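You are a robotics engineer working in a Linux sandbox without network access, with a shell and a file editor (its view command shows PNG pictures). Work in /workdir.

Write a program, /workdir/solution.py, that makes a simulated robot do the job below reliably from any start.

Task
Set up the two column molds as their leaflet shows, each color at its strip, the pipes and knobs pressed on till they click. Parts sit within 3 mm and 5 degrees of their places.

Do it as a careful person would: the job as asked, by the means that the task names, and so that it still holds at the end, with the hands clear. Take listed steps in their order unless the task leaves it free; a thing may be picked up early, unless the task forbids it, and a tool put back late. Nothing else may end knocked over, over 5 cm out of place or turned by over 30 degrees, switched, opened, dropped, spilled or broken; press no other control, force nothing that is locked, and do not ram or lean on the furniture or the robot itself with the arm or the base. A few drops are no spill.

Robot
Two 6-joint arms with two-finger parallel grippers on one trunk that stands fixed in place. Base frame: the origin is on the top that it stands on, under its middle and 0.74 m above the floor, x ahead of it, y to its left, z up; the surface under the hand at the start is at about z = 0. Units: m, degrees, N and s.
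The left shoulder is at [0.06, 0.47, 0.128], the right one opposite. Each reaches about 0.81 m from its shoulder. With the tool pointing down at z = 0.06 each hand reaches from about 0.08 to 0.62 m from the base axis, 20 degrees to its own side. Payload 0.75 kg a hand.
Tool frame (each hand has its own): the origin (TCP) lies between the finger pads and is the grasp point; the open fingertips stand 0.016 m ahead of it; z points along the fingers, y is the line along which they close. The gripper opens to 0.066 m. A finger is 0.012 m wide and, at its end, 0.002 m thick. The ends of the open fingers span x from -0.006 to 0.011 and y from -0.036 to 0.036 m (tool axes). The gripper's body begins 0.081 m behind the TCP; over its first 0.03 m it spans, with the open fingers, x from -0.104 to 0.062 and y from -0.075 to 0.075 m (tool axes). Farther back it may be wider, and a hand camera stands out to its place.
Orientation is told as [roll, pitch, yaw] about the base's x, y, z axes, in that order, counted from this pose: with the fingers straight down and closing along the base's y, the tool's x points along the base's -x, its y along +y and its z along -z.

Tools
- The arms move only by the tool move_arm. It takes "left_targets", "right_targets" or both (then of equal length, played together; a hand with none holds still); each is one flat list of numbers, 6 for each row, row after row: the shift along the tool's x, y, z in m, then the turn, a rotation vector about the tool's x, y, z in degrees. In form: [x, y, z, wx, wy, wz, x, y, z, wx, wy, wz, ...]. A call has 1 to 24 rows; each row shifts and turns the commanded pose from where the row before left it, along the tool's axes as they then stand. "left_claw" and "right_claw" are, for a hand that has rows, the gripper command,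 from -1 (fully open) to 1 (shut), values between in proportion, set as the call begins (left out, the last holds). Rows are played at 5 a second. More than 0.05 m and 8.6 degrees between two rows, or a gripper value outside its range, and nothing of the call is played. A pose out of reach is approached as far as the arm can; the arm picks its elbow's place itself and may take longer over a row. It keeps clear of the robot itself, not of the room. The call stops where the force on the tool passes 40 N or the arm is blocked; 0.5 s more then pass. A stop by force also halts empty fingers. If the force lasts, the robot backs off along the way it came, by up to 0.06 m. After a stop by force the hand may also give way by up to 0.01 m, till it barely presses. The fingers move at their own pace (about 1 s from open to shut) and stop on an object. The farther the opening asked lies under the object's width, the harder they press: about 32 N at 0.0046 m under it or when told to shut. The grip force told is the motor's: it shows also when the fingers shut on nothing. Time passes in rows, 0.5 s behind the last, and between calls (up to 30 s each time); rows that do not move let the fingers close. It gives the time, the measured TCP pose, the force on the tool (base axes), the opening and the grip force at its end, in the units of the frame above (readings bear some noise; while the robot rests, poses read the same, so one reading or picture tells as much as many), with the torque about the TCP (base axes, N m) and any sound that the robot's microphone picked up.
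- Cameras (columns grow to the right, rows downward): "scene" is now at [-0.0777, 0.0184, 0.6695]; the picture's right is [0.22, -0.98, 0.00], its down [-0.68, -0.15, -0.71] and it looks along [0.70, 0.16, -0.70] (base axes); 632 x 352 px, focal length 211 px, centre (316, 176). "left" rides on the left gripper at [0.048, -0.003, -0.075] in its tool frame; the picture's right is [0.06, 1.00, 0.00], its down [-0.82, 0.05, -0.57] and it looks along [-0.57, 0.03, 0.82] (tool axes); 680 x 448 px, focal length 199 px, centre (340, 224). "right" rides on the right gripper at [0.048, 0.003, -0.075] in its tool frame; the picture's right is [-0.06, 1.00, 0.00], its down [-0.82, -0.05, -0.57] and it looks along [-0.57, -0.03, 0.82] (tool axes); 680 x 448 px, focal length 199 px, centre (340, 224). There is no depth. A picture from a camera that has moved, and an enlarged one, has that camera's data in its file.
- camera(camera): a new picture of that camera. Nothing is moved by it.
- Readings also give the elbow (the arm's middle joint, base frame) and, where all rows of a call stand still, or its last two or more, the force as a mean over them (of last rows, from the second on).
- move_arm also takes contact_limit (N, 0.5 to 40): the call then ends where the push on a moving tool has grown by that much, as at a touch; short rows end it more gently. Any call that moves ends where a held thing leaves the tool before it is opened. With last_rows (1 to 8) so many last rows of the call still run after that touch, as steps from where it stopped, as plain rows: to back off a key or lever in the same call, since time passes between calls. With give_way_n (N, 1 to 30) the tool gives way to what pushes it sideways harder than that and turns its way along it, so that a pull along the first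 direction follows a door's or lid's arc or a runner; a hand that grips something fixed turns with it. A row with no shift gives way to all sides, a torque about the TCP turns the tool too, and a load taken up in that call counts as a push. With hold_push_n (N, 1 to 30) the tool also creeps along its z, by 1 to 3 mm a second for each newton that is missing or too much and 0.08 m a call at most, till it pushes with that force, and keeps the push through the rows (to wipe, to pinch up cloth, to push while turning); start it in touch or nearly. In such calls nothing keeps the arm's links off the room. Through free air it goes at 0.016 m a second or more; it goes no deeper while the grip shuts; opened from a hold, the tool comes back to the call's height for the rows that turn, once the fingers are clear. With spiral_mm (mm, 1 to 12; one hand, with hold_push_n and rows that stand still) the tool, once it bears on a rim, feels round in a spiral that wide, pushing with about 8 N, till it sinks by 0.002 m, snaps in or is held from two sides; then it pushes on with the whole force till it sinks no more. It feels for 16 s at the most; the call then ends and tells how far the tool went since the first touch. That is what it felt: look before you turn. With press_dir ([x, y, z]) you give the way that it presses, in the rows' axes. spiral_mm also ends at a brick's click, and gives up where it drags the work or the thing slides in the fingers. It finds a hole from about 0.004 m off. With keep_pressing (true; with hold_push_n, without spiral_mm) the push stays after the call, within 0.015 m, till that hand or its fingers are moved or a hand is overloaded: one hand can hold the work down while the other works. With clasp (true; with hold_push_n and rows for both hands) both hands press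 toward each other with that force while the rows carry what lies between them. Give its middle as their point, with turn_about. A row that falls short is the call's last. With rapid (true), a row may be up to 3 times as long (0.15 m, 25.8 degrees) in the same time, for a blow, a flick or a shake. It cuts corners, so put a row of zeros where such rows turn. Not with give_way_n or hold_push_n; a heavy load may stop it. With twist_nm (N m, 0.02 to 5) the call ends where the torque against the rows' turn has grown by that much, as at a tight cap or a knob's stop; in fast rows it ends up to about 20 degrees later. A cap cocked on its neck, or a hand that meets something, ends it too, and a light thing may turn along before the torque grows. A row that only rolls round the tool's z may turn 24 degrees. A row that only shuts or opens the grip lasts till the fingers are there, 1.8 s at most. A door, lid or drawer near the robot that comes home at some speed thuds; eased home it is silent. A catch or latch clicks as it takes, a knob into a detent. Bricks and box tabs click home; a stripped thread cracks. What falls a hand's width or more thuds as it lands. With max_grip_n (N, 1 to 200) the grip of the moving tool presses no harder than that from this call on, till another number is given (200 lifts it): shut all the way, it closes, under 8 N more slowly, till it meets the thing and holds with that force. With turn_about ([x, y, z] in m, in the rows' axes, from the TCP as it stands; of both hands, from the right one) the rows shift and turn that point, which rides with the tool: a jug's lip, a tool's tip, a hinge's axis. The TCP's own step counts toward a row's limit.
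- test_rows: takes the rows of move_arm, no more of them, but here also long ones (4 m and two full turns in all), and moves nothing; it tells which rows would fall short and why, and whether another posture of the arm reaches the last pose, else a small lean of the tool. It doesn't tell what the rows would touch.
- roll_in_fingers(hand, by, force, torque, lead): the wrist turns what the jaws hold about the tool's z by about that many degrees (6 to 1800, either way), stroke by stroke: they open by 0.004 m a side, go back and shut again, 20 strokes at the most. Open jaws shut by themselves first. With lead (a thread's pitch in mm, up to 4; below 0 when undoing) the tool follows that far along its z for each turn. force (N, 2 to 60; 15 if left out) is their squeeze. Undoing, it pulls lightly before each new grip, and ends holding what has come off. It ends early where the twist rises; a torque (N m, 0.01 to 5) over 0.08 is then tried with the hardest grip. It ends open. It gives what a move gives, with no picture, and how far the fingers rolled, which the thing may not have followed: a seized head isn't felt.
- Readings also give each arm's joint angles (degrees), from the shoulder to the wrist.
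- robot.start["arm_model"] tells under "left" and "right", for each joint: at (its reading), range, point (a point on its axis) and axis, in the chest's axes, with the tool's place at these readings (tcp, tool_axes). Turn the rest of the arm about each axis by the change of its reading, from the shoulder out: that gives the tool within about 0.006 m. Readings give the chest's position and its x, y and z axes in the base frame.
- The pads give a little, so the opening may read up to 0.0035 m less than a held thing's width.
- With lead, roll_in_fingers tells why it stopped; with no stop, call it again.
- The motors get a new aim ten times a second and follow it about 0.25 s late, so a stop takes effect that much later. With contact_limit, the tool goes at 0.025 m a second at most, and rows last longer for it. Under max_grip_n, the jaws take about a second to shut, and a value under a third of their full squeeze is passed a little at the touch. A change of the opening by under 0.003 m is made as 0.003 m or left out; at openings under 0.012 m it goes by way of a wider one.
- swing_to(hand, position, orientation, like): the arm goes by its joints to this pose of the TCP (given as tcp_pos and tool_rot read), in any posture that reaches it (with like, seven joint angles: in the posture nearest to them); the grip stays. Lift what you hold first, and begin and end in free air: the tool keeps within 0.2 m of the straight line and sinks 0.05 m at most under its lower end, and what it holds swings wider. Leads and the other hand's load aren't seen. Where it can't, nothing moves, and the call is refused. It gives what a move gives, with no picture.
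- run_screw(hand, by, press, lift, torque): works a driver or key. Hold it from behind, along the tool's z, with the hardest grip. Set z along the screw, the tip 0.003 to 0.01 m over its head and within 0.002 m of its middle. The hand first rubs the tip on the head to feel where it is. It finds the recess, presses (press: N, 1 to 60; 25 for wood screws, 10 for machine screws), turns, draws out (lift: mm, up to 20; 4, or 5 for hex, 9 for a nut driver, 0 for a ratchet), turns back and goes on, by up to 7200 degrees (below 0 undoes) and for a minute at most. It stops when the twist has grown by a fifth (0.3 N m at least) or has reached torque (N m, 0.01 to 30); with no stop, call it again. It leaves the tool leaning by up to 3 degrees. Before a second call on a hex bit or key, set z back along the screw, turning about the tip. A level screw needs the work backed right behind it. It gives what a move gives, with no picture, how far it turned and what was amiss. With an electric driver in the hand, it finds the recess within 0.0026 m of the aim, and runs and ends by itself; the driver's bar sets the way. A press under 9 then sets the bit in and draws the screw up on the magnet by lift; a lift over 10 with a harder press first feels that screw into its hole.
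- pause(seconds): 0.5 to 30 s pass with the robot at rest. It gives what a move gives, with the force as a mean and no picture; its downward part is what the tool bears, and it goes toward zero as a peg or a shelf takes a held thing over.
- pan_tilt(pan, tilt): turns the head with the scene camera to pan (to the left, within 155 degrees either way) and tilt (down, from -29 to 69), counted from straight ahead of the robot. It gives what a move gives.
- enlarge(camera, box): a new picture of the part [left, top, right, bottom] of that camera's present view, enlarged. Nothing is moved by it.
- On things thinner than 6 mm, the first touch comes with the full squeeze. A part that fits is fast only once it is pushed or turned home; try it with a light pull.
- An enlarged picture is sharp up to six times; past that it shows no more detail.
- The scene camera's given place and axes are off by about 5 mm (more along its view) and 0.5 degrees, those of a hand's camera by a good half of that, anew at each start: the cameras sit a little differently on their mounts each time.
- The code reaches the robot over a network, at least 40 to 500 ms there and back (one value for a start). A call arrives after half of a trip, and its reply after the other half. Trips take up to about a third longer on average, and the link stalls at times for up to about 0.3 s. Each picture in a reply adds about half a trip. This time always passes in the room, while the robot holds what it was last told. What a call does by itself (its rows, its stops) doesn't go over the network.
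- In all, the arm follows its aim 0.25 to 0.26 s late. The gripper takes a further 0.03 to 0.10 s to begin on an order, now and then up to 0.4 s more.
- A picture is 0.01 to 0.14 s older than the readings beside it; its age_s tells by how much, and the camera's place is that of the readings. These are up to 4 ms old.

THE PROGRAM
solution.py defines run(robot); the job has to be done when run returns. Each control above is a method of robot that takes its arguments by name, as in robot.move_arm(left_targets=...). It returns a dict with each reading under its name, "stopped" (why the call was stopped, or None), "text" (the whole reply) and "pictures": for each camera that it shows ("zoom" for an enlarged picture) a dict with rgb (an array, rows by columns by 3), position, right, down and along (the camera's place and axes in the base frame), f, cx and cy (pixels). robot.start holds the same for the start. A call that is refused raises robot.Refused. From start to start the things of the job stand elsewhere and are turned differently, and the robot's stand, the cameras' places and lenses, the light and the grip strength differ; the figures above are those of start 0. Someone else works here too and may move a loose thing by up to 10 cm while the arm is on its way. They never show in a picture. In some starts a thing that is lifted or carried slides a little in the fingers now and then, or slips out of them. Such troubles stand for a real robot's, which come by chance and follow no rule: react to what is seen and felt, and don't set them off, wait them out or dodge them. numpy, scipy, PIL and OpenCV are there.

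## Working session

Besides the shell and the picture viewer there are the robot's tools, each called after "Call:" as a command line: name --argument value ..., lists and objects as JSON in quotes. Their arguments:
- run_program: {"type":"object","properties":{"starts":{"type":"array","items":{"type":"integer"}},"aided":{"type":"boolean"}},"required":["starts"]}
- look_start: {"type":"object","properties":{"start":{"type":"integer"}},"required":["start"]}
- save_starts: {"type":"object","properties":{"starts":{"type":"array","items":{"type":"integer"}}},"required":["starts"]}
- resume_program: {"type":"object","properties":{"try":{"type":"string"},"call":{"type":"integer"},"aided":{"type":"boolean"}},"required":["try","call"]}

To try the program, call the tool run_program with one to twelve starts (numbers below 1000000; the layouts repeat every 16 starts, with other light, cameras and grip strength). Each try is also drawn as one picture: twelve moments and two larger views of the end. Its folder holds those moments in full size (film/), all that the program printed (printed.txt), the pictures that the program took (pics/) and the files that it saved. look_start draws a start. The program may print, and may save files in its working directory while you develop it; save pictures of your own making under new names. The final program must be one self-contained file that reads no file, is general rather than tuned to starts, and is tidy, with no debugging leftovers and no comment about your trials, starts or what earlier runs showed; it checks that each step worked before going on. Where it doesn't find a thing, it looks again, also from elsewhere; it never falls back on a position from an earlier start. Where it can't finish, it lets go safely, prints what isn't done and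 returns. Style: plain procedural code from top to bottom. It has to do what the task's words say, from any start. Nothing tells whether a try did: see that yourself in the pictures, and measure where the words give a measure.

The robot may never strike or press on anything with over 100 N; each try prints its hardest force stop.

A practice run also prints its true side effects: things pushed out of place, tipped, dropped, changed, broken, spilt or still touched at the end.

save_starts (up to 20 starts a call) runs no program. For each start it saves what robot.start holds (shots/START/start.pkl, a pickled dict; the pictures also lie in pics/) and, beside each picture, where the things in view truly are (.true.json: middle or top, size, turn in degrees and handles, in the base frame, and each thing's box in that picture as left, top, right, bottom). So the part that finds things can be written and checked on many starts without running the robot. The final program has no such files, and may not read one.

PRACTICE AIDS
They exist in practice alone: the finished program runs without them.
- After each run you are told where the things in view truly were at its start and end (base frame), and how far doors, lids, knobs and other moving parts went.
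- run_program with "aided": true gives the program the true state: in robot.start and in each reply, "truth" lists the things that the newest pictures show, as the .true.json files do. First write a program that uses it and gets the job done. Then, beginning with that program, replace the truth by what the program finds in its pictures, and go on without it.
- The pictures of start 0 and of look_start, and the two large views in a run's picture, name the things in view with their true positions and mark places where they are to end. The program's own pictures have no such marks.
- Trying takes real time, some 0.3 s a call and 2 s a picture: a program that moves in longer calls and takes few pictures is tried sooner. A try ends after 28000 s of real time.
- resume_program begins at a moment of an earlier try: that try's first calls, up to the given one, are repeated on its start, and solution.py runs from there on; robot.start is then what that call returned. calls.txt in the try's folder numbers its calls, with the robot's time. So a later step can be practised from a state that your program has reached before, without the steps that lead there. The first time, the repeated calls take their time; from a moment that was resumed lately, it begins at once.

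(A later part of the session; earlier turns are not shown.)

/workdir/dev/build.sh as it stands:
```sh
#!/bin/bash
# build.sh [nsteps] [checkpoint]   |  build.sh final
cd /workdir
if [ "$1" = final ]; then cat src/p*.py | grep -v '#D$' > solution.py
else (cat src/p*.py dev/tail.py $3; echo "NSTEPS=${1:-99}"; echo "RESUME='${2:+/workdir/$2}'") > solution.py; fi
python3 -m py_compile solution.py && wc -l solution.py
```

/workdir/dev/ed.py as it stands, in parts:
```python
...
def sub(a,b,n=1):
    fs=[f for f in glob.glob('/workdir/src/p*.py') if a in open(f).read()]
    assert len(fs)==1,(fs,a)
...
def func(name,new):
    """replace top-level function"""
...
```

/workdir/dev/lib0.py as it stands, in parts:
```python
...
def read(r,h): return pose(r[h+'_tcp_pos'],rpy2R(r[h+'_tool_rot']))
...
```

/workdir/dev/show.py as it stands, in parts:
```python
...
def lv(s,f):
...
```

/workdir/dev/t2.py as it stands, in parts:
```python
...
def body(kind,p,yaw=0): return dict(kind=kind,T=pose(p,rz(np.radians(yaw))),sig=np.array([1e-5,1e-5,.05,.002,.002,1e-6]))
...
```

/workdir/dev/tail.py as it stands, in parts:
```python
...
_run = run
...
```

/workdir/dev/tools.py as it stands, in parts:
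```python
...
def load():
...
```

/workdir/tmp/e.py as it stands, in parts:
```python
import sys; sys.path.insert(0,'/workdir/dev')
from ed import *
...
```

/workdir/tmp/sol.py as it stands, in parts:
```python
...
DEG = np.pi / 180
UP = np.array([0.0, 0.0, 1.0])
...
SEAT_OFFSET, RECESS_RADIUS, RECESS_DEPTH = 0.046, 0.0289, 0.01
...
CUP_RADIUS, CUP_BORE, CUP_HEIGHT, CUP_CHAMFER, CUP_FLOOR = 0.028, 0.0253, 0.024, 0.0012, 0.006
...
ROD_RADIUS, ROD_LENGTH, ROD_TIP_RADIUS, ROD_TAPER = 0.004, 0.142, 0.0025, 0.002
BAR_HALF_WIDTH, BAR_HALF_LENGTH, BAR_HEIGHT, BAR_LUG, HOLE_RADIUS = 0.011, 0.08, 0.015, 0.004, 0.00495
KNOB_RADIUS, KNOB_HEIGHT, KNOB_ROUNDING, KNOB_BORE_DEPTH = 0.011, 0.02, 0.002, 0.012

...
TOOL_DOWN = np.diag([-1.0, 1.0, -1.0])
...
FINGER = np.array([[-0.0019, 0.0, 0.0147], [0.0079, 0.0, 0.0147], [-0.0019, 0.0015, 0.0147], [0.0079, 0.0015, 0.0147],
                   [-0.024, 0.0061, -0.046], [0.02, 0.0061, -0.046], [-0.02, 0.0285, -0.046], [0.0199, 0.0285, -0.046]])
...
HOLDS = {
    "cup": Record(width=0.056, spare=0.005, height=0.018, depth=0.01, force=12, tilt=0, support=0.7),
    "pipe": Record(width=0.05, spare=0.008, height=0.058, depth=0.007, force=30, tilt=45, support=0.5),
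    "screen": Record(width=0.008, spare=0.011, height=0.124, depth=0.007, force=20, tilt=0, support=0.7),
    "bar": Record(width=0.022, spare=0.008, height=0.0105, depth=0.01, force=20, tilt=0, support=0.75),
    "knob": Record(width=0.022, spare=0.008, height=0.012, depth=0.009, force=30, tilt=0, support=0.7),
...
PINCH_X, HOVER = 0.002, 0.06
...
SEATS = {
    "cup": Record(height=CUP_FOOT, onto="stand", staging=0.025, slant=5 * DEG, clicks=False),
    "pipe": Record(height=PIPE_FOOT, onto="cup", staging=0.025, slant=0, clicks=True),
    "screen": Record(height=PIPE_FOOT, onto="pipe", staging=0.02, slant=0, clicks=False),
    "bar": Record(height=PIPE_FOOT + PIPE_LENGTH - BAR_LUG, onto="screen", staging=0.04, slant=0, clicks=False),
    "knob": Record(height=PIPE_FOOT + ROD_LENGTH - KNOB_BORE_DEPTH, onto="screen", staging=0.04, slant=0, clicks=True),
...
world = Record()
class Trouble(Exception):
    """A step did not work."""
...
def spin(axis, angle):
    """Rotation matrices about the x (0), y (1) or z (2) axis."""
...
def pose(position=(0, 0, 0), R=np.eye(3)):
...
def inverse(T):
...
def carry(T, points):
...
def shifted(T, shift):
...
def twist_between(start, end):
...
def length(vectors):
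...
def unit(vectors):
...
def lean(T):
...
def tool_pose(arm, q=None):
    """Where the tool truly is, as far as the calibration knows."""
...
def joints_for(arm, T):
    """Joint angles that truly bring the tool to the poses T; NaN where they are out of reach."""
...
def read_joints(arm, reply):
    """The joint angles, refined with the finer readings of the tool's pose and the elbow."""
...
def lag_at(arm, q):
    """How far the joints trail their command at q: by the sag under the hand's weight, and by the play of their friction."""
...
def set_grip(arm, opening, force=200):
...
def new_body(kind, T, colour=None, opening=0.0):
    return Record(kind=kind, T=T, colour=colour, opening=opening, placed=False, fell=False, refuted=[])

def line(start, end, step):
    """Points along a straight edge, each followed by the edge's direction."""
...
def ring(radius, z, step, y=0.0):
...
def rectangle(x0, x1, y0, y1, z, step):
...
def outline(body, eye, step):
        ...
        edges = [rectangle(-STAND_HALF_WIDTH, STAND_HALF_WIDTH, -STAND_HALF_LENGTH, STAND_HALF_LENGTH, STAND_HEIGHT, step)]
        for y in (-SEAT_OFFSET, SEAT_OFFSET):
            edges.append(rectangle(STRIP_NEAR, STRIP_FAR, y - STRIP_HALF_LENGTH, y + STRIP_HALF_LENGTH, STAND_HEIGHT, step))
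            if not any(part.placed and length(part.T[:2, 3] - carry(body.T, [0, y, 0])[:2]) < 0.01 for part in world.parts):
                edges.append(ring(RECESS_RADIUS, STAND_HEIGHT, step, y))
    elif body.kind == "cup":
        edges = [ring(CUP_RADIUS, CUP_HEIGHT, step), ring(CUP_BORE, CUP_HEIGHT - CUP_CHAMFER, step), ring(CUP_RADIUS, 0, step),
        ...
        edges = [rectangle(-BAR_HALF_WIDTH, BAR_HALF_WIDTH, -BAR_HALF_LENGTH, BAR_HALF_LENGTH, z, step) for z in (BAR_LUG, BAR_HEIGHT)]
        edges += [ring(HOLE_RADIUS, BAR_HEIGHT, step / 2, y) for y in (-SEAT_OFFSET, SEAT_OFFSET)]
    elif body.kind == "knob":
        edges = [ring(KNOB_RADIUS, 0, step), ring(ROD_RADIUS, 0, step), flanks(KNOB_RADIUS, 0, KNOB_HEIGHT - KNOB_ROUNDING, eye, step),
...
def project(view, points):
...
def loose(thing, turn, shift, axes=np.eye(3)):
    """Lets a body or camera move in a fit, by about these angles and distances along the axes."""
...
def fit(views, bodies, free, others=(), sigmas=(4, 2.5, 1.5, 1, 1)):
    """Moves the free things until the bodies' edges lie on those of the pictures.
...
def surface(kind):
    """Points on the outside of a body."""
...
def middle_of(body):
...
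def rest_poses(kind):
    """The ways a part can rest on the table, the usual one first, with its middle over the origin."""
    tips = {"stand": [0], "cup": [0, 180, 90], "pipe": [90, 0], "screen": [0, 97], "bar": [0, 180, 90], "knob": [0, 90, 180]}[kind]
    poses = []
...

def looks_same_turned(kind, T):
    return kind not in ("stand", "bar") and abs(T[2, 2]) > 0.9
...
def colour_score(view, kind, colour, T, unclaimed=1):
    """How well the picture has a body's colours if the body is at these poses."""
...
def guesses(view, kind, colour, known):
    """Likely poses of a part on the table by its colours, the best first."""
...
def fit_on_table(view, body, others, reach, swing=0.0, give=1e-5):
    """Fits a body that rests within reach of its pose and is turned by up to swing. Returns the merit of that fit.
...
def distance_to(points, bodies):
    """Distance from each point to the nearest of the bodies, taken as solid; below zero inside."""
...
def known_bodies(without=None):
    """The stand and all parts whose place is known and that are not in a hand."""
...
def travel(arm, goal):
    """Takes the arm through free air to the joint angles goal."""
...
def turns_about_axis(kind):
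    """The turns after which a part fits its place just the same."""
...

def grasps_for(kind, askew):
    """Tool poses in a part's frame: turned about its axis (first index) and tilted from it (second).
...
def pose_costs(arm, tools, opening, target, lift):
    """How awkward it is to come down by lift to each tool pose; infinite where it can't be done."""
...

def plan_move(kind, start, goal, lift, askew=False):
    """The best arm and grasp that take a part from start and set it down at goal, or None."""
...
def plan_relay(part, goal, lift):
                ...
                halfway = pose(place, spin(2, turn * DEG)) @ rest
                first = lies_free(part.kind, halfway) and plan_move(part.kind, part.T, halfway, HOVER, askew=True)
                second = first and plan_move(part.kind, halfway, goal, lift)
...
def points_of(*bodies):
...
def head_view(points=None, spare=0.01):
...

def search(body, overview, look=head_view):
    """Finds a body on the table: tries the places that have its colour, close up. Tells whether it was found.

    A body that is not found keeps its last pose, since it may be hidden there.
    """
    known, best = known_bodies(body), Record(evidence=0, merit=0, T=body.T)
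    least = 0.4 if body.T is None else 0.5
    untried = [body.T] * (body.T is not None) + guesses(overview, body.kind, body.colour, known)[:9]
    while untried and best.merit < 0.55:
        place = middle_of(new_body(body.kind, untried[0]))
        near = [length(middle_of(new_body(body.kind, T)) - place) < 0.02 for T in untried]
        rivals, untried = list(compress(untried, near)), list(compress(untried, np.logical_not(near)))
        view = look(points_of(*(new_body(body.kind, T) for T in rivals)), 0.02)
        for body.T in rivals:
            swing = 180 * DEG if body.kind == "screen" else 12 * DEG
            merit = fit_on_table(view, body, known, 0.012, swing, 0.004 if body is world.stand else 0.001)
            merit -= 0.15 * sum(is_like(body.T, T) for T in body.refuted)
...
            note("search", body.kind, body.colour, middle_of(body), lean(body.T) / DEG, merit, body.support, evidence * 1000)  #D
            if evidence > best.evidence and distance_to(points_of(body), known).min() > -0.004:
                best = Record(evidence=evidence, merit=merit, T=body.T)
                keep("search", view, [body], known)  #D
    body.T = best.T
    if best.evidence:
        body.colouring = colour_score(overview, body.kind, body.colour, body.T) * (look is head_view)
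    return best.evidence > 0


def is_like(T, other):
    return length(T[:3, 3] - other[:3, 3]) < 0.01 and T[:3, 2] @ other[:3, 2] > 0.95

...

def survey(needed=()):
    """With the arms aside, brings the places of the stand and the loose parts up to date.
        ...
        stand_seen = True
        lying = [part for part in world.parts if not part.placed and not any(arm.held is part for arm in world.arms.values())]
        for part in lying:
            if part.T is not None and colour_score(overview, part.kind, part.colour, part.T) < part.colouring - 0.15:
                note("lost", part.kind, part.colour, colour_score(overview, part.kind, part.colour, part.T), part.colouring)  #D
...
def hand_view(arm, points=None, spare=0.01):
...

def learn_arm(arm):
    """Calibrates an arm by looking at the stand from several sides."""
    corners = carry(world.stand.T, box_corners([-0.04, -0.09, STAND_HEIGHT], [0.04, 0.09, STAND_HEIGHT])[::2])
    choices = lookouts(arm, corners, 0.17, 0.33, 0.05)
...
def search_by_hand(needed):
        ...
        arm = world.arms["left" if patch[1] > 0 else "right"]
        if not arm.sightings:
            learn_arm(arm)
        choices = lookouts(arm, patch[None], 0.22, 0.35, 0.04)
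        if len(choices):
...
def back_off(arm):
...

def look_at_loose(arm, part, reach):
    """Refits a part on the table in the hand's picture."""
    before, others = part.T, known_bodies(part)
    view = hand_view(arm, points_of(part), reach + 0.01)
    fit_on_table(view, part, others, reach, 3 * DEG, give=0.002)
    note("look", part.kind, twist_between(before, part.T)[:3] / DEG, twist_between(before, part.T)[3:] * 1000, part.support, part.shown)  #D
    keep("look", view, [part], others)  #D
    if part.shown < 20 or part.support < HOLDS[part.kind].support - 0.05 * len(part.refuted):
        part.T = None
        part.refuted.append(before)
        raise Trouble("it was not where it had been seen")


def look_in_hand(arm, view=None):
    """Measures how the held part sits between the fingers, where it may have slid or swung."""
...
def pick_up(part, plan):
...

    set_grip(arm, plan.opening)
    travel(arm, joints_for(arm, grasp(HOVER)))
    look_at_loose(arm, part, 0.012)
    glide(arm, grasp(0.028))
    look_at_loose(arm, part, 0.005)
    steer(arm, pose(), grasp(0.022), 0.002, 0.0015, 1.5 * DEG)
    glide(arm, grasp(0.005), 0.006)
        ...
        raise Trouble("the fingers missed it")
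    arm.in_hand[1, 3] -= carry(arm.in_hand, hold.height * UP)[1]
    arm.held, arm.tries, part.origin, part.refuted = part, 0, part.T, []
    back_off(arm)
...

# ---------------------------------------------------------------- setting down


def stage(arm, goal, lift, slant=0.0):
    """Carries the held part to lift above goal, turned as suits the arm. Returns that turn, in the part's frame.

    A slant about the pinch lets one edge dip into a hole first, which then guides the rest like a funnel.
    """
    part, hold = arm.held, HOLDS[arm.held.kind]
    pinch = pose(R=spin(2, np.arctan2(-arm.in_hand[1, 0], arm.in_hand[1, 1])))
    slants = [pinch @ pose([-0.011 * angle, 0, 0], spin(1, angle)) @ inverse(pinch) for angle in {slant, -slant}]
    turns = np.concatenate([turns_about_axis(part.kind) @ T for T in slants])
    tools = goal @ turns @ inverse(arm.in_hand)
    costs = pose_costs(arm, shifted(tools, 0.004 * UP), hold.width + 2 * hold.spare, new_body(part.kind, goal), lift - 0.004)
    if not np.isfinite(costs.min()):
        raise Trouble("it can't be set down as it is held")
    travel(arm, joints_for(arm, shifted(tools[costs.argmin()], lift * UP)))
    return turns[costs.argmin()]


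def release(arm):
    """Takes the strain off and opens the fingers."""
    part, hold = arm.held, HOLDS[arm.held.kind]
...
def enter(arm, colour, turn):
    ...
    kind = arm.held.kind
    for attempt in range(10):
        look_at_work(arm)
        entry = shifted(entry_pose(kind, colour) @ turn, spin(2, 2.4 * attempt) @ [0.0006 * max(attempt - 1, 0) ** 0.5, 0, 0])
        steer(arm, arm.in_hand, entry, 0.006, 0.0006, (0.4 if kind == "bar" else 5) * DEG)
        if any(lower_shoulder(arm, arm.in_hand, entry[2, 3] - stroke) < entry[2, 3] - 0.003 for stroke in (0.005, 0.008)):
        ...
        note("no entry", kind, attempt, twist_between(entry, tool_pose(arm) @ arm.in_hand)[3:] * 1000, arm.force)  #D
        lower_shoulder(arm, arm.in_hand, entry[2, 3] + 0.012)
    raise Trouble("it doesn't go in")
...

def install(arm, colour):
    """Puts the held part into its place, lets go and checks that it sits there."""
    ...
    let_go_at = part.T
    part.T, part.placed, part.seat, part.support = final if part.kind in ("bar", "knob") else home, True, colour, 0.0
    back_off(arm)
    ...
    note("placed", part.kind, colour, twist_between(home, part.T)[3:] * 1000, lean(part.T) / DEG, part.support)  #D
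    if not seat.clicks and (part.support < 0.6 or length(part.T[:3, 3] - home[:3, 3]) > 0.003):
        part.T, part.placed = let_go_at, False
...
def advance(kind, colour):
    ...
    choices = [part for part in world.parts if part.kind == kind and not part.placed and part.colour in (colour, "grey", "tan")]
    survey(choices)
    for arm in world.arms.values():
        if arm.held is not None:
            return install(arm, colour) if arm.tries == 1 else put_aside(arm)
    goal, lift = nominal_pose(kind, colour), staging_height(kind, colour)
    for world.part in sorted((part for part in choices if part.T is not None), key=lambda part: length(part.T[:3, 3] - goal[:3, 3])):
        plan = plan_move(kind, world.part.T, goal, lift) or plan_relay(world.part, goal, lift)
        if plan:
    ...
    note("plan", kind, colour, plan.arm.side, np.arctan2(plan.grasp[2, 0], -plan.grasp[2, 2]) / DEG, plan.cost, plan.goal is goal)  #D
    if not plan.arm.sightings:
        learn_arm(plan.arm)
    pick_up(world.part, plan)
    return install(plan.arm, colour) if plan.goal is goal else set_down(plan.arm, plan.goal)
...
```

```bash
cd /workdir && cat > /tmp/e3.py <<'E'
import sys; sys.path.insert(0,'/workdir/dev')
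from ed import *
sub("force=30, tilt=45, support=0.5)", "force=30, tilt=45, support=0.65)")
sub("slant=5 * DEG, clicks=False)", "slant=6 * DEG, clicks=False)")
func('search', '''
def search(body, overview, look=head_view):
    """Finds a body: tries where it was, where it was to go and the places that have its colour. Tells whether it was found.

    A body that is not found keeps its last pose, since it may be hidden there.
    """
    known, best = known_bodies(body), Record(evidence=0, merit=0, T=body.T)
    least = 0.4 if body.T is None else 0.5
    expected = [T for T in (body.bound_for, body.T) if T is not None]
    untried = expected + guesses(overview, body.kind, body.colour, known)[:9]
    while untried and best.merit < 0.6:
        place = middle_of(new_body(body.kind, untried[0]))
        near = [length(middle_of(new_body(body.kind, T)) - place) < 0.02 for T in untried]
        rivals, untried = list(compress(untried, near)), list(compress(untried, np.logical_not(near)))
        view = look(points_of(*(new_body(body.kind, T) for T in rivals)), 0.02)
        for T in rivals:
            body.T, swing = T, 180 * DEG if body.kind == "screen" else 12 * DEG
            merit = fit_on_table(view, body, known, 0.012, swing, 0.004 if body is world.stand else 0.0005)
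            merit -= 0.15 * sum(is_like(body.T, wrong) for wrong in body.refuted)
            usual = body.kind == "pipe" or body.fell or lean(body.T) < 10 * DEG
            evidence = (merit - least) * body.shown / view.f * (1 if usual else 0.4)
            note("search", body.kind, body.colour, middle_of(body), lean(body.T) / DEG, merit, body.support, evidence * 1000)  #D
            possible = any(is_like(body.T, T) for T in expected) or distance_to(points_of(body), known).min() > -0.004
            if evidence > best.evidence and possible:
                best = Record(evidence=evidence, merit=merit * (1 if lean(body.T) < 10 * DEG or body.kind == "pipe" else 0.7), T=body.T)
                keep("search", view, [body], known)  #D
    body.T, body.support = best.T, best.merit
    if best.evidence:
        body.colouring = colour_score(overview, body.kind, body.colour, body.T) * (look is head_view)
    return best.evidence > 0
''')
sub("placed=False, fell=False, refuted=[])", "placed=False, fell=False, bound_for=None, refuted=[])")
func('look_at_loose', '''
def look_at_loose(arm, part, reach):
    """Refits a loose part in the hand's picture. Tells whether it was there."""
    before, others = part.T, known_bodies(part)
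    view = hand_view(arm, points_of(part), reach + 0.01)
    fit_on_table(view, part, others, reach, 3 * DEG, give=0.002)
    note("look", part.kind, twist_between(before, part.T)[:3] / DEG, twist_between(before, part.T)[3:] * 1000, part.support, part.shown)  #D
    keep("look", view, [part], others)  #D
    there = part.shown >= 20 and part.support > HOLDS[part.kind].support - 0.05 * len(part.refuted)
    part.T = part.T if there else before
    return there
''')
sub('''    set_grip(arm, plan.opening)
    travel(arm, joints_for(arm, grasp(HOVER)))
    look_at_loose(arm, part, 0.012)
    glide(arm, grasp(0.028))
    look_at_loose(arm, part, 0.005)
''','''    def confirm(reach):
        if not look_at_loose(arm, part, reach):
            part.T, part.refuted = None, part.refuted + [part.T]
            raise Trouble("it was not where it had been seen")

    set_grip(arm, plan.opening)
    travel(arm, joints_for(arm, grasp(HOVER)))
    confirm(0.014)
    glide(arm, grasp(0.028))
    confirm(0.005)
''')
sub('''    arm.in_hand[1, 3] -= carry(arm.in_hand, hold.height * UP)[1]
    arm.held, arm.tries, part.origin, part.refuted = part, 0, part.T, []''','''    arm.in_hand[1, 3] -= carry(arm.in_hand @ plan.grasp, [PINCH_X, 0, hold.depth])[1]
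    arm.held, arm.tries, part.origin, part.bound_for, part.refuted = part, 0, part.T, None, []''')
func('grasps_for','''
def grasps_for(kind, makeshift):
    """Tool poses in a part's frame: turned about its axis (first index) and tilted from it (second).

    Makeshift grasps only serve to move a part on the table: the bar's lean away from what stands beside it,
    and a fallen screen is taken where its rod is clear of the table.
    """
    hold, tilts = HOLDS[kind], np.arange(-142.5, 143, 7.5)
    variants = [(0, hold.height)]
    if makeshift and kind == "bar":
        variants += [(roll, hold.height + 0.00015 * abs(roll)) for roll in (-8, 8, -15, 15)]
    if makeshift and kind == "screen":
        variants += [(0, ROD_LENGTH / 2)]
    grasps = []
    for roll, height in variants:
        R = turns_about_axis(kind)[:, None, :3, :3] @ spin(2, 90 * DEG) @ spin(1, tilts * DEG) @ spin(0, roll * DEG) @ TOOL_DOWN
        grasps.append(pose(height * UP - R @ [PINCH_X, 0, hold.depth], R))
    return np.concatenate(grasps), tilts
''')
sub("def plan_move(kind, start, goal, lift, askew=False):","def plan_move(kind, start, goal, lift, makeshift=False):")
sub("grasps_for(kind, askew)","grasps_for(kind, makeshift)")
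sub("HOVER, askew=True)","HOVER, makeshift=True)")
func('stage','''
def stage(arm, goal, lift, slant=0.0):
    """Carries the held part to lift above goal, turned as suits the arm. Returns that turn, in the part's frame.

    A slant about the pinch lets one edge dip into a hole first, which then guides the rest like a funnel.
    That edge should face the shoulder, towards which the hand drifts as it sinks.
    """
    part, hold = arm.held, HOLDS[arm.held.kind]
    pinch = pose(R=spin(2, np.arctan2(-arm.in_hand[1, 0], arm.in_hand[1, 1])))
    slants = [pinch @ pose(R=spin(1, angle)) @ inverse(pinch) for angle in {slant, -slant}]
    turns = np.concatenate([turns_about_axis(part.kind) @ T for T in slants])
    tools = goal @ turns @ inverse(arm.in_hand)
    costs = pose_costs(arm, shifted(tools, 0.004 * UP), hold.width + 2 * hold.spare, new_body(part.kind, goal), lift - 0.004)
    costs += 20 * (goal @ turns)[:, :2, 2] @ unit(goal[:2, 3] - arm.shoulder[:2]) * bool(slant)
    if not np.isfinite(costs.min()):
        raise Trouble("it can't be set down as it is held")
    travel(arm, joints_for(arm, shifted(tools[costs.argmin()], lift * UP)))
    return turns[costs.argmin()]
''')
sub('''    for attempt in range(10):
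        look_at_work(arm)
        entry = shifted(entry_pose(kind, colour) @ turn, spin(2, 2.4 * attempt) @ [0.0006 * max(attempt - 1, 0) ** 0.5, 0, 0])
        steer(arm, arm.in_hand, entry, 0.006, 0.0006,''','''    gap = 0.005 + CUP_RADIUS * lean(turn)
    for attempt in range(10):
        look_at_work(arm)
        glide(arm, shifted(entry_pose(kind, colour) @ turn, (gap + 0.004) * UP) @ inverse(arm.in_hand), 0.006)
        look_at_work(arm)
        entry = shifted(entry_pose(kind, colour) @ turn, spin(2, 2.4 * attempt) @ [0.0006 * max(attempt - 1, 0) ** 0.5, 0, 0])
        steer(arm, arm.in_hand, entry, gap + 0.001, 0.0006,''')
sub("lower_shoulder(arm, arm.in_hand, entry[2, 3] + 0.012)","lower_shoulder(arm, arm.in_hand, entry[2, 3] + gap + 0.01)")
sub('''    look_at_work(arm)
    glide(arm, shifted(entry_pose(part.kind, colour) @ turn, 0.01 * UP) @ inverse(arm.in_hand), 0.006)
    world.turn''','''    part.bound_for = home
    world.turn''')
sub('''    if not seat.clicks and (part.support < 0.6 or length(part.T[:3, 3] - home[:3, 3]) > 0.003):''','''    if not seat.clicks and not sits_at(part, home):''')
sub('''def install(arm, colour):''','''def sits_at(part, home):
    return part.T is not None and part.support > 0.65 and length(part.T[:3, 3] - home[:3, 3]) < 0.003 and lean(part.T) < 4 * DEG


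def install(arm, colour):''')
sub('''    for world.part in sorted(''','''    for part in choices:
        if sits_at(part, goal) and not SEATS[kind].clicks:
            part.T, part.placed, part.seat = goal, True, colour
            return
    for world.part in sorted(''')
E
python3 /tmp/e3.py; python3 dev/lint.py; sed -n '/^def look_at_work/,/^def enter/p' src/p7*.py | head -5
```

```text
UNDEFINED experiment in run
unused: ['_copy']
long: [1687, 1700, 1702, 1706]
def look_at_work(arm, newcomer=None):
    """Measures the hand camera's pose, the placed parts and the held part in one picture."""
    built = [part for part in world.parts if part.placed]
    for part in built:
        if part.kind in ("cup", "pipe"):
```

```bash
cd /workdir && cat > /tmp/e4.py <<'E'
import sys; sys.path.insert(0,'/workdir/dev')
from ed import *
sub("bound_for=None, refuted=[])", "delivered=False, refuted=[])")
sub("expected = [T for T in (body.bound_for, body.T) if T is not None]", "expected = [T for T in (body.T, nominal_pose(body.kind, body.seat) if body.delivered else None) if T is not None]")
sub("    body.T, body.support = best.T, best.merit\n", "    body.T = best.T\n")
sub("part.origin, part.bound_for, part.refuted = part, 0, part.T, None, []", "part.origin, part.delivered, part.refuted = part, 0, part.T, False, []")
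sub("    part.bound_for = home\n", "    part.delivered, part.seat = True, colour\n")
sub('''    part.T, part.placed, part.seat, part.support = final if part.kind in ("bar", "knob") else home, True, colour, 0.0''','''    part.T, part.placed, part.support = final if part.kind in ("bar", "knob") else home, True, 0.0''')
sub('''def sits_at(part, home):
    return part.T is not None and part.support > 0.65 and length(part.T[:3, 3] - home[:3, 3]) < 0.003 and lean(part.T) < 4 * DEG


''','')
sub("not sits_at(part, home):", "not sits_in_place(part):")
sub('''    for part in choices:
        if sits_at(part, goal) and not SEATS[kind].clicks:
            part.T, part.placed, part.seat = goal, True, colour
            return
''','')
sub('''    survey(choices)
''','''    survey(choices)
    if is_done(kind, colour):
        return
''')
sub('''def survey(needed=()):''','''def sits_in_place(part):
    miss = part.T[:3, 3] - nominal_pose(part.kind, part.seat)[:3, 3]
    return part.support > 0.65 and part.shown > 15 and length(miss) < 0.003 and lean(part.T) < 4 * DEG


def look_in_place(part):
    """Takes a part that left the fingers over its place as placed if the head sees it sit there."""
    before, part.T, part.placed = part.T, nominal_pose(part.kind, part.seat), True
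    view = head_view(points_of(part))
    fit([view], [part], [loose(part, 0.005, [0.001, 0.001, 0.0003])], known_bodies(part))
    note("in place?", part.kind, part.support, part.shown, (part.T - nominal_pose(part.kind, part.seat))[:3, 3] * 1000)  #D
    keep("place", view, [part], known_bodies(part))  #D
    if not sits_in_place(part):
        part.T, part.placed = before, False


def loose_parts():
    return [part for part in world.parts if not part.placed and not any(arm.held is part for arm in world.arms.values())]


def survey(needed=()):''')
sub('''        lying = [part for part in world.parts if not part.placed and not any(arm.held is part for arm in world.arms.values())]
        for part in lying:
            if part.T is not None and''','''        for part in loose_parts():
            if part.delivered and not SEATS[part.kind].clicks:
                look_in_place(part)
        for part in loose_parts():
            if part.T is not None and''')
sub('''        for part in lying:
            if part.T is None:''','''        for part in loose_parts():
            if part.T is None:''')
E
python3 /tmp/e4.py; python3 dev/lint.py; cd dev; ls ../runs/019_start4/v | tail -8; python3 crop.py 019_start4 bar 640 2 307 307o
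```

```text
UNDEFINED experiment in run
unused: ['_copy']
long: [1687, 1700, 1702, 1706]
0327_overview.pkl
0327_search.pkl
0331_overview.pkl
0331_search.pkl
0335_overview.pkl
0335_search.pkl
0339_overview.pkl
0339_search.pkl
```

View /workdir/tmp/m.png

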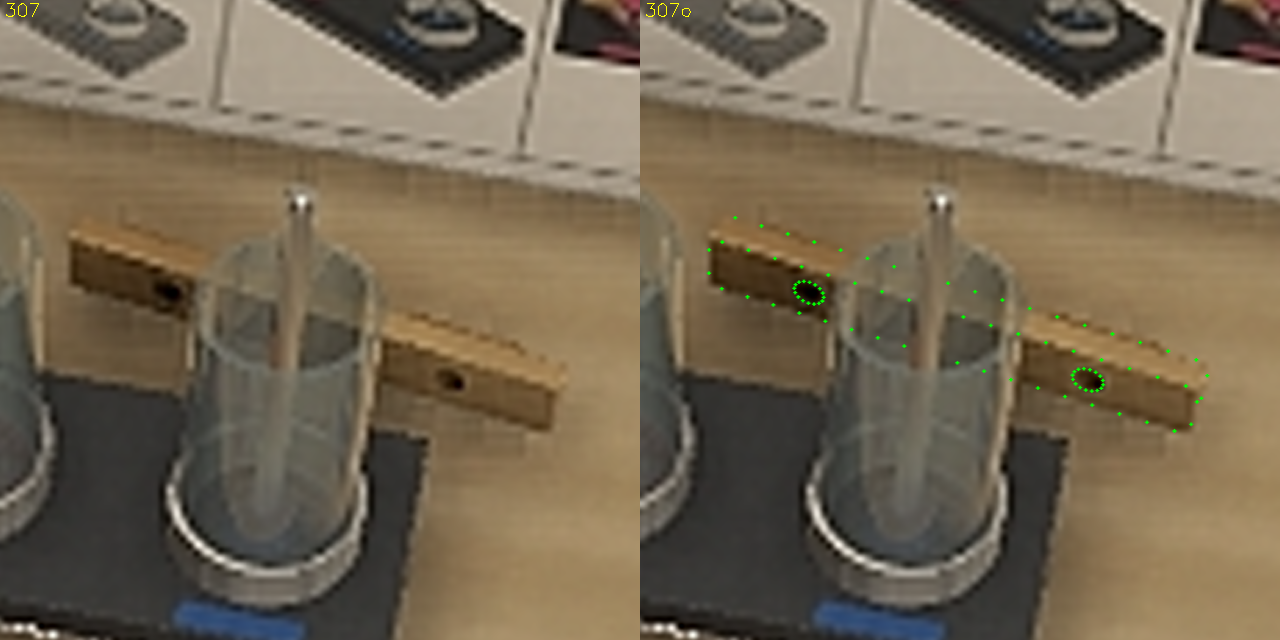

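```bash
cd /workdir; sed -n 300,312p runs/019_start4/calls.txt | cut -c1-100; cat > dev/x20.py <<'E'
def refresh(robot):
    r = robot.pause(seconds=0.5)
    for arm in world.arms.values():
        arm.q, arm.opening, arm.held = read_joints(arm, r), r[arm.side + "_grip_width"], None
        arm.aim = arm.q + lag_at(arm, arm.q)[0]
def experiment(robot):
    refresh(robot)
    bar = [p for p in world.parts if p.kind == 'bar'][0]
    for p in world.parts:
        p.delivered = False
    bar.T, bar.fell = None, True
    survey([bar])
    arm = world.arms['right']; set_grip(arm, 0.066)
    pts = points_of(bar)
    ch = lookouts(arm, carry(bar.T, [[0, -0.046, 0.007]]), 0.13, 0.22, 0.015)
    eye = unit((tool_pose(arm, ch) @ arm.lens)[:, :3, 3] - middle_of(bar))
    for i in (np.argmax(eye[:, 2]), np.argmin(eye @ bar.T[:3, 2]), np.argmax(eye @ bar.T[:3, 2])):
        travel(arm, ch[i])
        note(eye[i], look_at_loose(arm, bar, 0.012))
E
dev/build.sh 99 runs/019_start4/cp_bar_None.pkl dev/x20.py
```

```text
300 400.6 s move_arm
301 400.7 s enlarge
302 402.0 s move_arm
303 407.0 s move_arm
304 407.1 s camera
305 407.2 s enlarge
306 407.3 s enlarge
307 407.7 s enlarge
308 408.3 s camera
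309 408.4 s enlarge
310 408.5 s enlarge
311 408.9 s enlarge
312 409.4 s camera
1802 solution.py
```

Call:
resume_program --try "019_start4" --call 307 --aided true

```text
start 4: the program ran to its end; ended at 428 s after 15 calls; force stops 0; side effects: none; picture: runs/021_start4/film.png
truly, at the start (base frame, m): pipe end cup middle [0.484, 0.176, 0.012], turned 180.0 degrees; pink flower screen middle [0.332, 0.253, 0.071], turned -62.0 degrees; pipe end cup middle [0.268, -0.061, 0.012], turned 151.0 degrees; blue star screen middle [0.375, -0.042, 0.071], turned 117.0 degrees; wooden guide bar middle [0.47, 0.052, 0.008], turned -105.0 degrees; clear mold pipe middle [0.467, 0.288, 0.025], turned 155.0 degrees; pink pull knob middle [0.276, 0.108, 0.01], turned 78.0 degrees; clear mold pipe middle [0.466, -0.182, 0.025], turned -98.0 degrees; blue pull knob middle [0.194, 0.119, 0.01], turned -136.0 degrees; heart block middle [0.375, -0.2, 0.014], turned -93.0 degrees; letter n block middle [0.305, -0.2, 0.014], turned -94.0 degrees; column mold stand middle [0.365, 0.1, 0.011], turned -90.0 degrees; letter o block middle [0.375, -0.255, 0.014], turned -87.0 degrees; letter p block middle [0.305, -0.255, 0.014], turned -85.0 degrees; column mold leaflet middle [0.629, 0.1, 0.133], turned -90.0 degrees; red clamp nut middle [0.27, -0.35, 0.007], turned 0.0 degrees
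truly, at the end (base frame, m): pipe end cup middle [0.366, 0.145, 0.024], turned -72.0 degrees; pink flower screen middle [0.367, 0.145, 0.089], turned -73.0 degrees; pipe end cup middle [0.366, 0.053, 0.024], turned -179.0 degrees; blue star screen middle [0.365, 0.053, 0.089], turned 116.0 degrees; wooden guide bar middle [0.454, 0.053, 0.011], turned -100.0 degrees; clear mold pipe middle [0.366, 0.053, 0.068], turned 41.0 degrees; pink pull knob middle [0.276, 0.108, 0.01], turned 78.0 degrees; clear mold pipe middle [0.366, 0.145, 0.068], turned -148.0 degrees; blue pull knob middle [0.194, 0.119, 0.01], turned -136.0 degrees; column mold stand middle [0.365, 0.1, 0.011], turned -90.0 degrees; column mold leaflet middle [0.629, 0.1, 0.133], turned -90.0 degrees; heart block middle [0.375, -0.2, 0.014], turned -93.0 degrees; letter n block middle [0.305, -0.2, 0.014], turned -94.0 degrees; letter o block middle [0.375, -0.255, 0.014], turned -87.0 degrees; letter p block middle [0.305, -0.255, 0.014], turned -85.0 degrees
```

```bash
cd /workdir/dev; cut -c1-160 ../runs/021_start4/log.txt | tail -16; C=$(ls ../runs/021_start4/v/*look.pkl | sed 's/.*\/0*\([0-9]*\)_look.pkl/\1/'); python3 crop.py 021_start4 bar 500 3 $C
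```

```text
289 follow [-0.000 0.000 -0.000 0.000 0.000 -0.000] 0.96
290 search bar tan [0.441 0.048 0.007] 0.001 0.408 0.474 1.46
290 search bar tan [0.444 0.046 0.007] 180.00 0.444 0.512 6.91
290 search bar tan [0.443 0.050 0.011] 90.01 0.71 0.79 58.67
291 search bar tan [0.445 0.079 0.008] 0.002 0.322 0.508 -14.87
292 search bar tan [0.425 -0.019 0.008] 0.000 0.107 0.245 -57.22
294   travel 2 [0.041 -0.368 0.000] [4.9 1.0 1.9]
295 look bar [-0.073 -0.202 -0.273] [-3.3 -8.3 -4.1] 0.97 174
295 [-0.1 -0.1 1.0] True
297   travel 2 [0.66 -0.57 -0.12] [4.9 1.8 10.1]
298 look bar [-0.044 -0.073 -0.004] [-3.8 3.9 -5.0] 0.98 121
298 [0.36 -0.32 0.88] True
299   travel 2 [0.342 0.022 0.373] [0.8 2.5 1.7]
300 look bar [0.01 0.07 0.69] [15.4 14.6 -5.0] 0.97 130
300 [-0.44 -0.12 0.89] True
```

View /workdir/tmp/m.png

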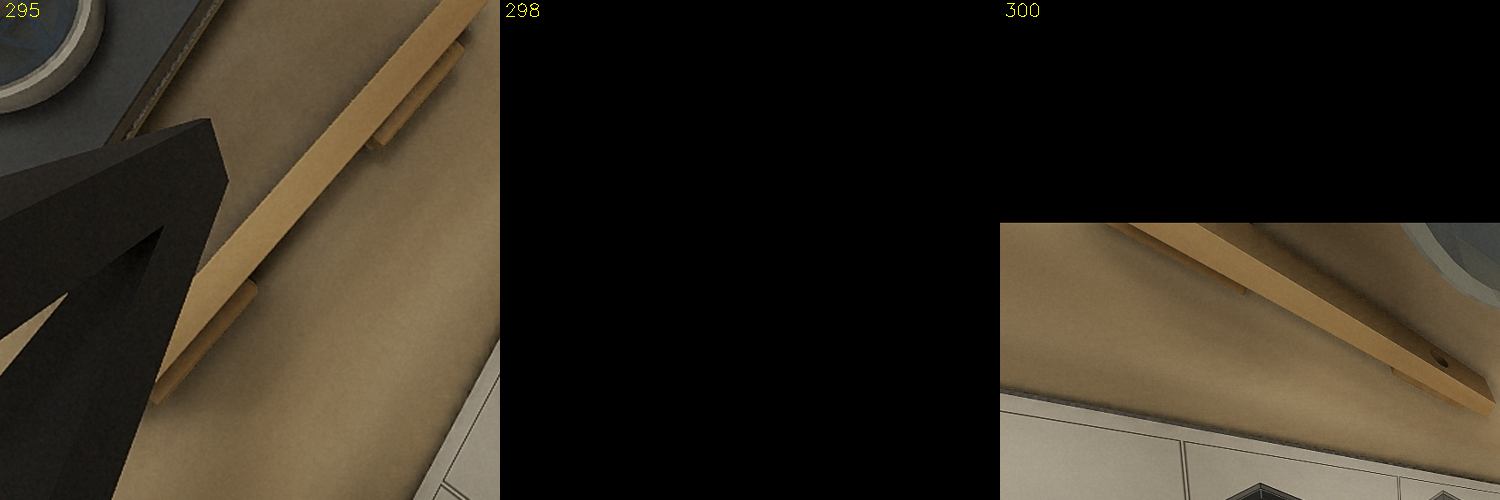

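```bash
cd /workdir/dev; python3 - <<'E'
from show import *
s=load();ims=[]
for c in (295,298):
    v,b,o,d=lv(s,glob.glob('/workdir/runs/021_start4/v/%04d_look.pkl'%c)[0]);b=b[0]
    # rectified onto planes x = const of the bar
    for xx in (-0.0095,):
        Y,Z=np.meshgrid(np.arange(-0.09,0.09,0.000125),np.arange(0.02,-0.008,-0.000125))
        sgn=np.sign(b.T[2,0]);P=np.stack([Y*0+abs(xx)*sgn,Y,Z],-1)
        uv=(s.project(v,s.carry(b.T,P.reshape(-1,3))).reshape(*Y.shape,2)-0.5).astype(np.float32)
        im=cv2.remap(np.ascontiguousarray(v.rgb[:,:,::-1]),uv[...,0],uv[...,1],cv2.INTER_CUBIC);im=cv2.convertScaleAbs(im,alpha=1.4)
        for y in range(-80,81,10): cv2.line(im,(int((y+90)*8),0),(int((y+90)*8),12),(0,255,255),1)
        for z in (0,4,15): cv2.line(im,(700,int((20-z)*8)),(740,int((20-z)*8)),(0,255,0),1)
        ims.append(im)
cv2.imwrite('/workdir/tmp/m.png',np.vstack(ims))
E
```

```text
(no output)
```

View /workdir/tmp/m.png

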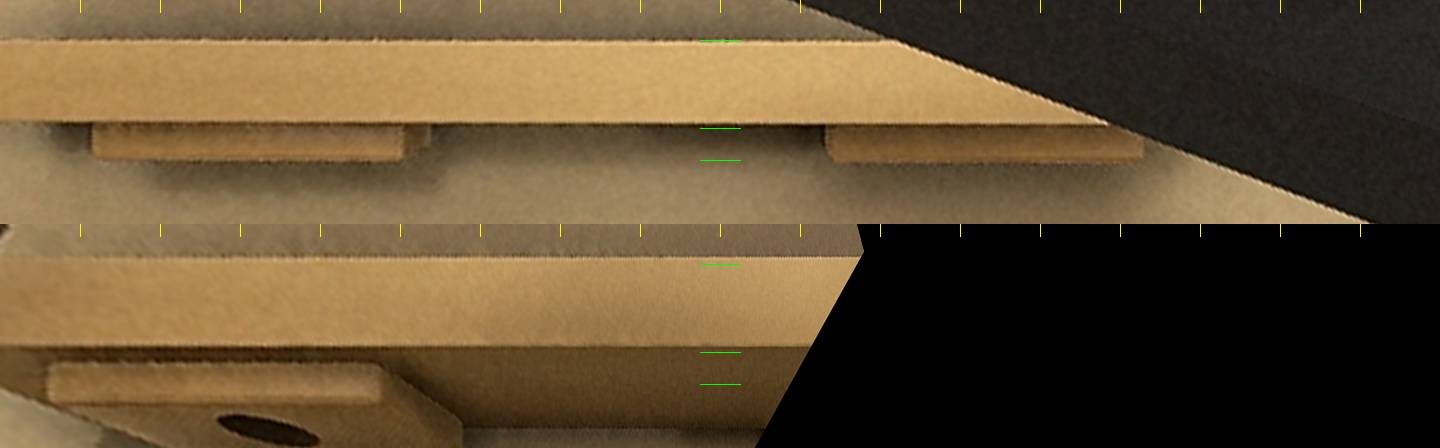

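```bash
cd /workdir && cat > /tmp/e5.py <<'E'
import sys; sys.path.insert(0,'/workdir/dev')
from ed import *
sub("BAR_HALF_WIDTH, BAR_HALF_LENGTH, BAR_HEIGHT, BAR_LUG, HOLE_RADIUS = 0.011, 0.08, 0.015, 0.004, 0.00495\n",
    "BAR_HALF_WIDTH, BAR_HALF_LENGTH, BAR_HEIGHT, HOLE_RADIUS = 0.011, 0.08, 0.015, 0.00495\nLUG_HALF_WIDTH, LUG_HALF_LENGTH, LUG_HEIGHT = 0.009, 0.0195, 0.004\n")
import glob
for f in glob.glob('/workdir/src/p*.py'):
    s=open(f).read(); open(f,'w').write(s.replace('BAR_LUG','LUG_HEIGHT'))
sub('''        edges += [ring(HOLE_RADIUS, BAR_HEIGHT, step / 2, y) for y in (-SEAT_OFFSET, SEAT_OFFSET)]
''','''        for y in (-SEAT_OFFSET, SEAT_OFFSET):
            edges.append(ring(HOLE_RADIUS, BAR_HEIGHT * (eye[2] > 0), step / 2, y))
            if lean(body.T) > 45 * DEG:
                edges.append(rectangle(-LUG_HALF_WIDTH, LUG_HALF_WIDTH, y - LUG_HALF_LENGTH, y + LUG_HALF_LENGTH, 0, step))
''')
sub('"bar": [0, 180, 90], "knob"','"bar": [0, 180, 90, 270], "knob"')
sub('''    def confirm(reach):
        if not look_at_loose(arm, part, reach):
            part.T, part.refuted = None, part.refuted + [part.T]
            raise Trouble("it was not where it had been seen")

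''','')
sub("    confirm(0.014)\n","    confirm(arm, part, 0.014)\n")
sub("    confirm(0.005)\n","    confirm(arm, part, 0.005)\n")
sub('''def look_in_hand(''','''def confirm(arm, part, reach):
    if not look_at_loose(arm, part, reach):
        part.T, part.refuted = None, part.refuted + [part.T]
        raise Trouble("it was not where it had been seen")


def look_in_hand(''')
sub('''# ---------------------------------------------------------------- setting down
''','''def topple(bar):
    """Pushes the bar, which lies on its side, over onto its lugs with the tips of the shut fingers."""
    push = -unit(bar.T[:3, 2] * [1, 1, 0])
    R = (spin(2, np.arange(0, 360, 15) * DEG)[:, None] @ spin(1, np.arange(-30, 31, 15) * DEG) @ TOOL_DOWN).reshape(-1, 3, 3)

    def tools(advance, height=0.017):
        return pose(middle_of(bar) * [1, 1, 0] + advance * push + height * UP - R @ FINGER[:2].mean(0), R)

    costs = {side: pose_costs(arm, tools(-0.018), 0, bar, HOVER) + pose_costs(arm, tools(0.005), 0, bar, HOVER) + 5 * R[:, 2, 2]
             for side, arm in world.arms.items()}
    arm = world.arms[min(costs, key=lambda side: costs[side].min())]
    best = costs[arm.side].argmin()
    if not np.isfinite(costs[arm.side][best]):
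        raise Trouble("it can't be reached")
    learn_arm(arm)
    travel(arm, joints_for(arm, tools(-0.018, HOVER)[best]))
    confirm(arm, bar, 0.014)
    set_grip(arm, 0, 10)
    glide(arm, tools(-0.018, 0.025)[best])
    steer(arm, pose(), tools(-0.018)[best], 0, 0.002)
    bar.colouring, bar.fell = np.inf, True
    glide(arm, tools(0.005)[best], 0.004, touching=True)
    back_off(arm)


# ---------------------------------------------------------------- setting down
''')
sub('''    if not plan.arm.sightings:
        learn_arm(plan.arm)
''','''    learn_arm(plan.arm)
''')
sub('''        if not arm.sightings:
            learn_arm(arm)
''','''        learn_arm(arm)
''')
sub('''    """Calibrates an arm by looking at the stand from several sides."""
''','''    """Calibrates an arm by looking at the stand from several sides, unless that has been done."""
    if len(arm.sightings) >= 6:
        return
''')
sub('''        plan = plan_move(kind, world.part.T''','''        if kind == "bar" and abs(world.part.T[2, 2]) < 0.5:
            return topple(world.part)
        plan = plan_move(kind, world.part.T''')
E
python3 /tmp/e5.py; python3 dev/lint.py; cat > dev/x21.py <<'E'
def refresh(robot):
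    r = robot.pause(seconds=0.5)
    for arm in world.arms.values():
        arm.q, arm.opening, arm.held = read_joints(arm, r), r[arm.side + "_grip_width"], None
        arm.aim = arm.q + lag_at(arm, arm.q)[0]
def experiment(robot):
    global begin, STEPS
    refresh(robot)
    bar = [p for p in world.parts if p.kind == 'bar'][0]
    for p in world.parts + [world.stand]:
        p.delivered = False
    bar.T, bar.fell = None, True
    STEPS = STEPS[6:7]
    begin = lambda r: None
    _run(robot)
E
dev/build.sh 99 runs/019_start4/cp_bar_None.pkl dev/x21.py
```

```text
unused: ['_copy']
long: [1727, 1740, 1742, 1746]
1830 solution.py
```

Call:
resume_program --try "019_start4" --call 307

```text
start 4: the program ran to its end; ended at 415 s after 34 calls; force stops 0; side effects: none; picture: runs/022_start4/film.png
truly, at the start (base frame, m): pipe end cup middle [0.484, 0.176, 0.012], turned 180.0 degrees; pink flower screen middle [0.332, 0.253, 0.071], turned -62.0 degrees; pipe end cup middle [0.268, -0.061, 0.012], turned 151.0 degrees; blue star screen middle [0.375, -0.042, 0.071], turned 117.0 degrees; wooden guide bar middle [0.47, 0.052, 0.008], turned -105.0 degrees; clear mold pipe middle [0.467, 0.288, 0.025], turned 155.0 degrees; pink pull knob middle [0.276, 0.108, 0.01], turned 78.0 degrees; clear mold pipe middle [0.466, -0.182, 0.025], turned -98.0 degrees; blue pull knob middle [0.194, 0.119, 0.01], turned -136.0 degrees; heart block middle [0.375, -0.2, 0.014], turned -93.0 degrees; letter n block middle [0.305, -0.2, 0.014], turned -94.0 degrees; column mold stand middle [0.365, 0.1, 0.011], turned -90.0 degrees; letter o block middle [0.375, -0.255, 0.014], turned -87.0 degrees; letter p block middle [0.305, -0.255, 0.014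], turned -85.0 degrees; column mold leaflet middle [0.629, 0.1, 0.133], turned -90.0 degrees; red clamp nut middle [0.27, -0.35, 0.007], turned 0.0 degrees
truly, at the end (base frame, m): pipe end cup middle [0.366, 0.145, 0.024], turned -72.0 degrees; pink flower screen middle [0.367, 0.145, 0.089], turned -73.0 degrees; pipe end cup middle [0.366, 0.053, 0.024], turned -179.0 degrees; blue star screen middle [0.365, 0.053, 0.089], turned 116.0 degrees; wooden guide bar middle [0.454, 0.053, 0.011], turned -100.0 degrees; clear mold pipe middle [0.366, 0.053, 0.068], turned 41.0 degrees; pink pull knob middle [0.276, 0.108, 0.01], turned 78.0 degrees; clear mold pipe middle [0.366, 0.145, 0.068], turned -148.0 degrees; blue pull knob middle [0.194, 0.119, 0.01], turned -136.0 degrees; embosser bed middle [0.365, -0.39, 0.022], turned -90.0 degrees; red clamp nut middle [0.27, -0.43, 0.007], turned 0.0 degrees; clamp frame middle [0.47, -0.39, 0.005], turned -90.0 degrees; embosser leaflet middle [0.629, -0.39, 0.133], turned -90.0 degrees; red clamp nut middle [0.27, -0.35, 0.007], turned 0.0 degrees; letter o block middle [0.375, -0.255, 0.014], turned -87.0 degrees; letter p block middle [0.305, -0.255, 0.014], turned -85.0 degrees
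Trouble: it can't be reached
Trouble: it can't be reached
Trouble: it can't be reached
Trouble: it can't be reached
Trouble: it can't be reached
Trouble: it can't be reached
Trouble: it can't be reached
Trouble: it can't be reached
Trouble: it can't be reached
Trouble: it can't be reached
Not done: bar
```

```bash
cd /workdir && cat > /tmp/e6.py <<'E'
import sys; sys.path.insert(0,'/workdir/dev')
from ed import *
func('topple','''
def topple(bar):
    """Pushes the bar, which lies on its side, over onto its lugs with the tips of the shut fingers."""
    yaw, tilt, roll, along = np.array(list(product(range(0, 360, 15), range(-40, 41, 10), (0, -12, 12), (0, -1, 1)))).T
    R = spin(2, yaw * DEG) @ spin(1, tilt * DEG) @ spin(0, roll * DEG) @ TOOL_DOWN

    def tools(advance, height=0.017):
        tips = carry(bar.T, np.outer(along, [0, SEAT_OFFSET, 0]) + (BAR_HEIGHT / 2 - advance) * UP)
        return pose(tips * [1, 1, 0] + height * UP - R @ FINGER[:2].mean(0), R)

    costs = {side: sum(pose_costs(arm, tools(advance), 0, bar, HOVER) for advance in (-0.018, 0.005)) + (tilt / 20) ** 2 + along**2
             for side, arm in world.arms.items()}
    arm = world.arms[min(costs, key=lambda side: costs[side].min())]
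    best = costs[arm.side].argmin()
    note("topple", arm.side, yaw[best], tilt[best], roll[best], along[best], costs[arm.side][best])  #D
    if not np.isfinite(costs[arm.side][best]):
        raise Trouble("it can't be reached")
    learn_arm(arm)
    set_grip(arm, 0, 10)
    travel(arm, joints_for(arm, tools(-0.018, HOVER)[best]))
    confirm(arm, bar, 0.014)
    glide(arm, tools(-0.018, 0.025)[best])
    steer(arm, pose(), tools(-0.018)[best], 0, 0.002)
    bar.colouring, bar.fell = np.inf, True
    glide(arm, tools(0.005)[best], 0.004, touching=True)
    back_off(arm)
''')
E
python3 /tmp/e6.py; dev/build.sh 99 runs/019_start4/cp_bar_None.pkl dev/x21.py; cd dev; python3 - <<'E'
from tools import *
import time
s=load();s.note=print
d,_,_=pickle.load(open('/workdir/runs/019_start4/cp_bar_None.pkl','rb'));vars(s.world).update(d)
b=pickle.load(open(sorted(glob.glob('/workdir/runs/022_start4/v/*search.pkl'))[0],'rb'))['bodies'][0]
bar=[p for p in s.world.parts if p.kind=='bar'][0];bar.T=b['T'];s.world.part=bar;print(bar.T)
for a in s.world.arms.values(): a.held=None
t=time.time()
try: s.topple(bar)
except Exception as e: print(repr(e),time.time()-t)
E
```

```text
1832 solution.py
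[[-0.    -0.176  0.984  0.432]
 [ 0.    -0.984 -0.176  0.052]
 [ 1.     0.     0.     0.011]
 [ 0.     0.     0.     1.   ]]
topple right 270 20 0 1 3.0632165773532027
AttributeError("'types.SimpleNamespace' object has no attribute 'robot'") 2.6249501705169678
```

```bash
cd /workdir; grep search runs/022_start4/log.txt | head -12 | cut -c1-120
```

```text
290 search bar tan [0.442 0.050 0.007] 0.001 0.486 0.579 16.38
290 search bar tan [0.433 0.051 0.008] 179.99 0.406 0.595 1.61
290 search bar tan [0.443 0.050 0.011] 90.01 0.614 0.686 46.17
290 search bar tan [0.439 0.051 0.011] 89.99 0.591 0.662 49.65
291 search bar tan [0.446 0.079 0.008] 0.001 0.248 0.439 -28.88
292 search bar tan [0.424 -0.022 0.008] 0.000 0.126 0.268 -54.29
```

```bash
cd /workdir && cat > /tmp/e7.py <<'E'
import sys; sys.path.insert(0,'/workdir/dev')
from ed import *
func('look_at_loose','''
def look_at_loose(arm, part, reach):
    """Refits a loose part in the hand's picture. Tells whether it was there.

    From the head, a fallen part may have been mistaken for its flipped self, so that is tried as well.
    """
    before, others, fits = part.T, known_bodies(part), []
    view = hand_view(arm, points_of(part), reach + 0.01)
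    for part.T in [before] + [flipped(part)] * (part.fell and part.kind in ("cup", "bar", "knob") and reach > 0.01):
        fit_on_table(view, part, others, reach, 3 * DEG, give=0.002)
        note("look", part.kind, twist_between(before, part.T)[:3] / DEG, twist_between(before, part.T)[3:] * 1000, part.support, part.shown)  #D
        keep("look" + "f" * (part.T[:3, 2] @ before[:3, 2] < 0), view, [part], others)  #D
        if part.shown >= 20 and part.support > HOLDS[part.kind].support - 0.05 * len(part.refuted):
            fits.append(((part.support - 0.6) * part.shown, part.T))
    part.T = max(fits, key=lambda entry: entry[0])[1] if fits else before
    if part.T[:3, 2] @ before[:3, 2] < 0:
        part.colouring = 0
        raise Trouble("it lies the other way round")
    return bool(fits)
''')
sub('''def looks_same_turned(''','''def flipped(part):
    """The pose of a part that lies in the same place with its top and foot exchanged."""
    height = surface(part.kind)[:, 2].max() + LUG_HEIGHT * (part.kind == "bar" and abs(part.T[2, 2]) < 0.5)
    return part.T @ pose(height * UP, spin(0, np.pi))


def looks_same_turned(''')
sub('''    if not np.isfinite(costs[arm.side][best]):
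        raise''','''    if not np.isfinite(costs[arm.side][best]):
        bar.T = flipped(bar)
        raise''')
E
python3 /tmp/e7.py; python3 dev/lint.py; dev/build.sh 99 runs/019_start4/cp_bar_None.pkl dev/x21.py
```

```text
unused: ['_copy']
long: [1761, 1774, 1776, 1780]
1847 solution.py
```

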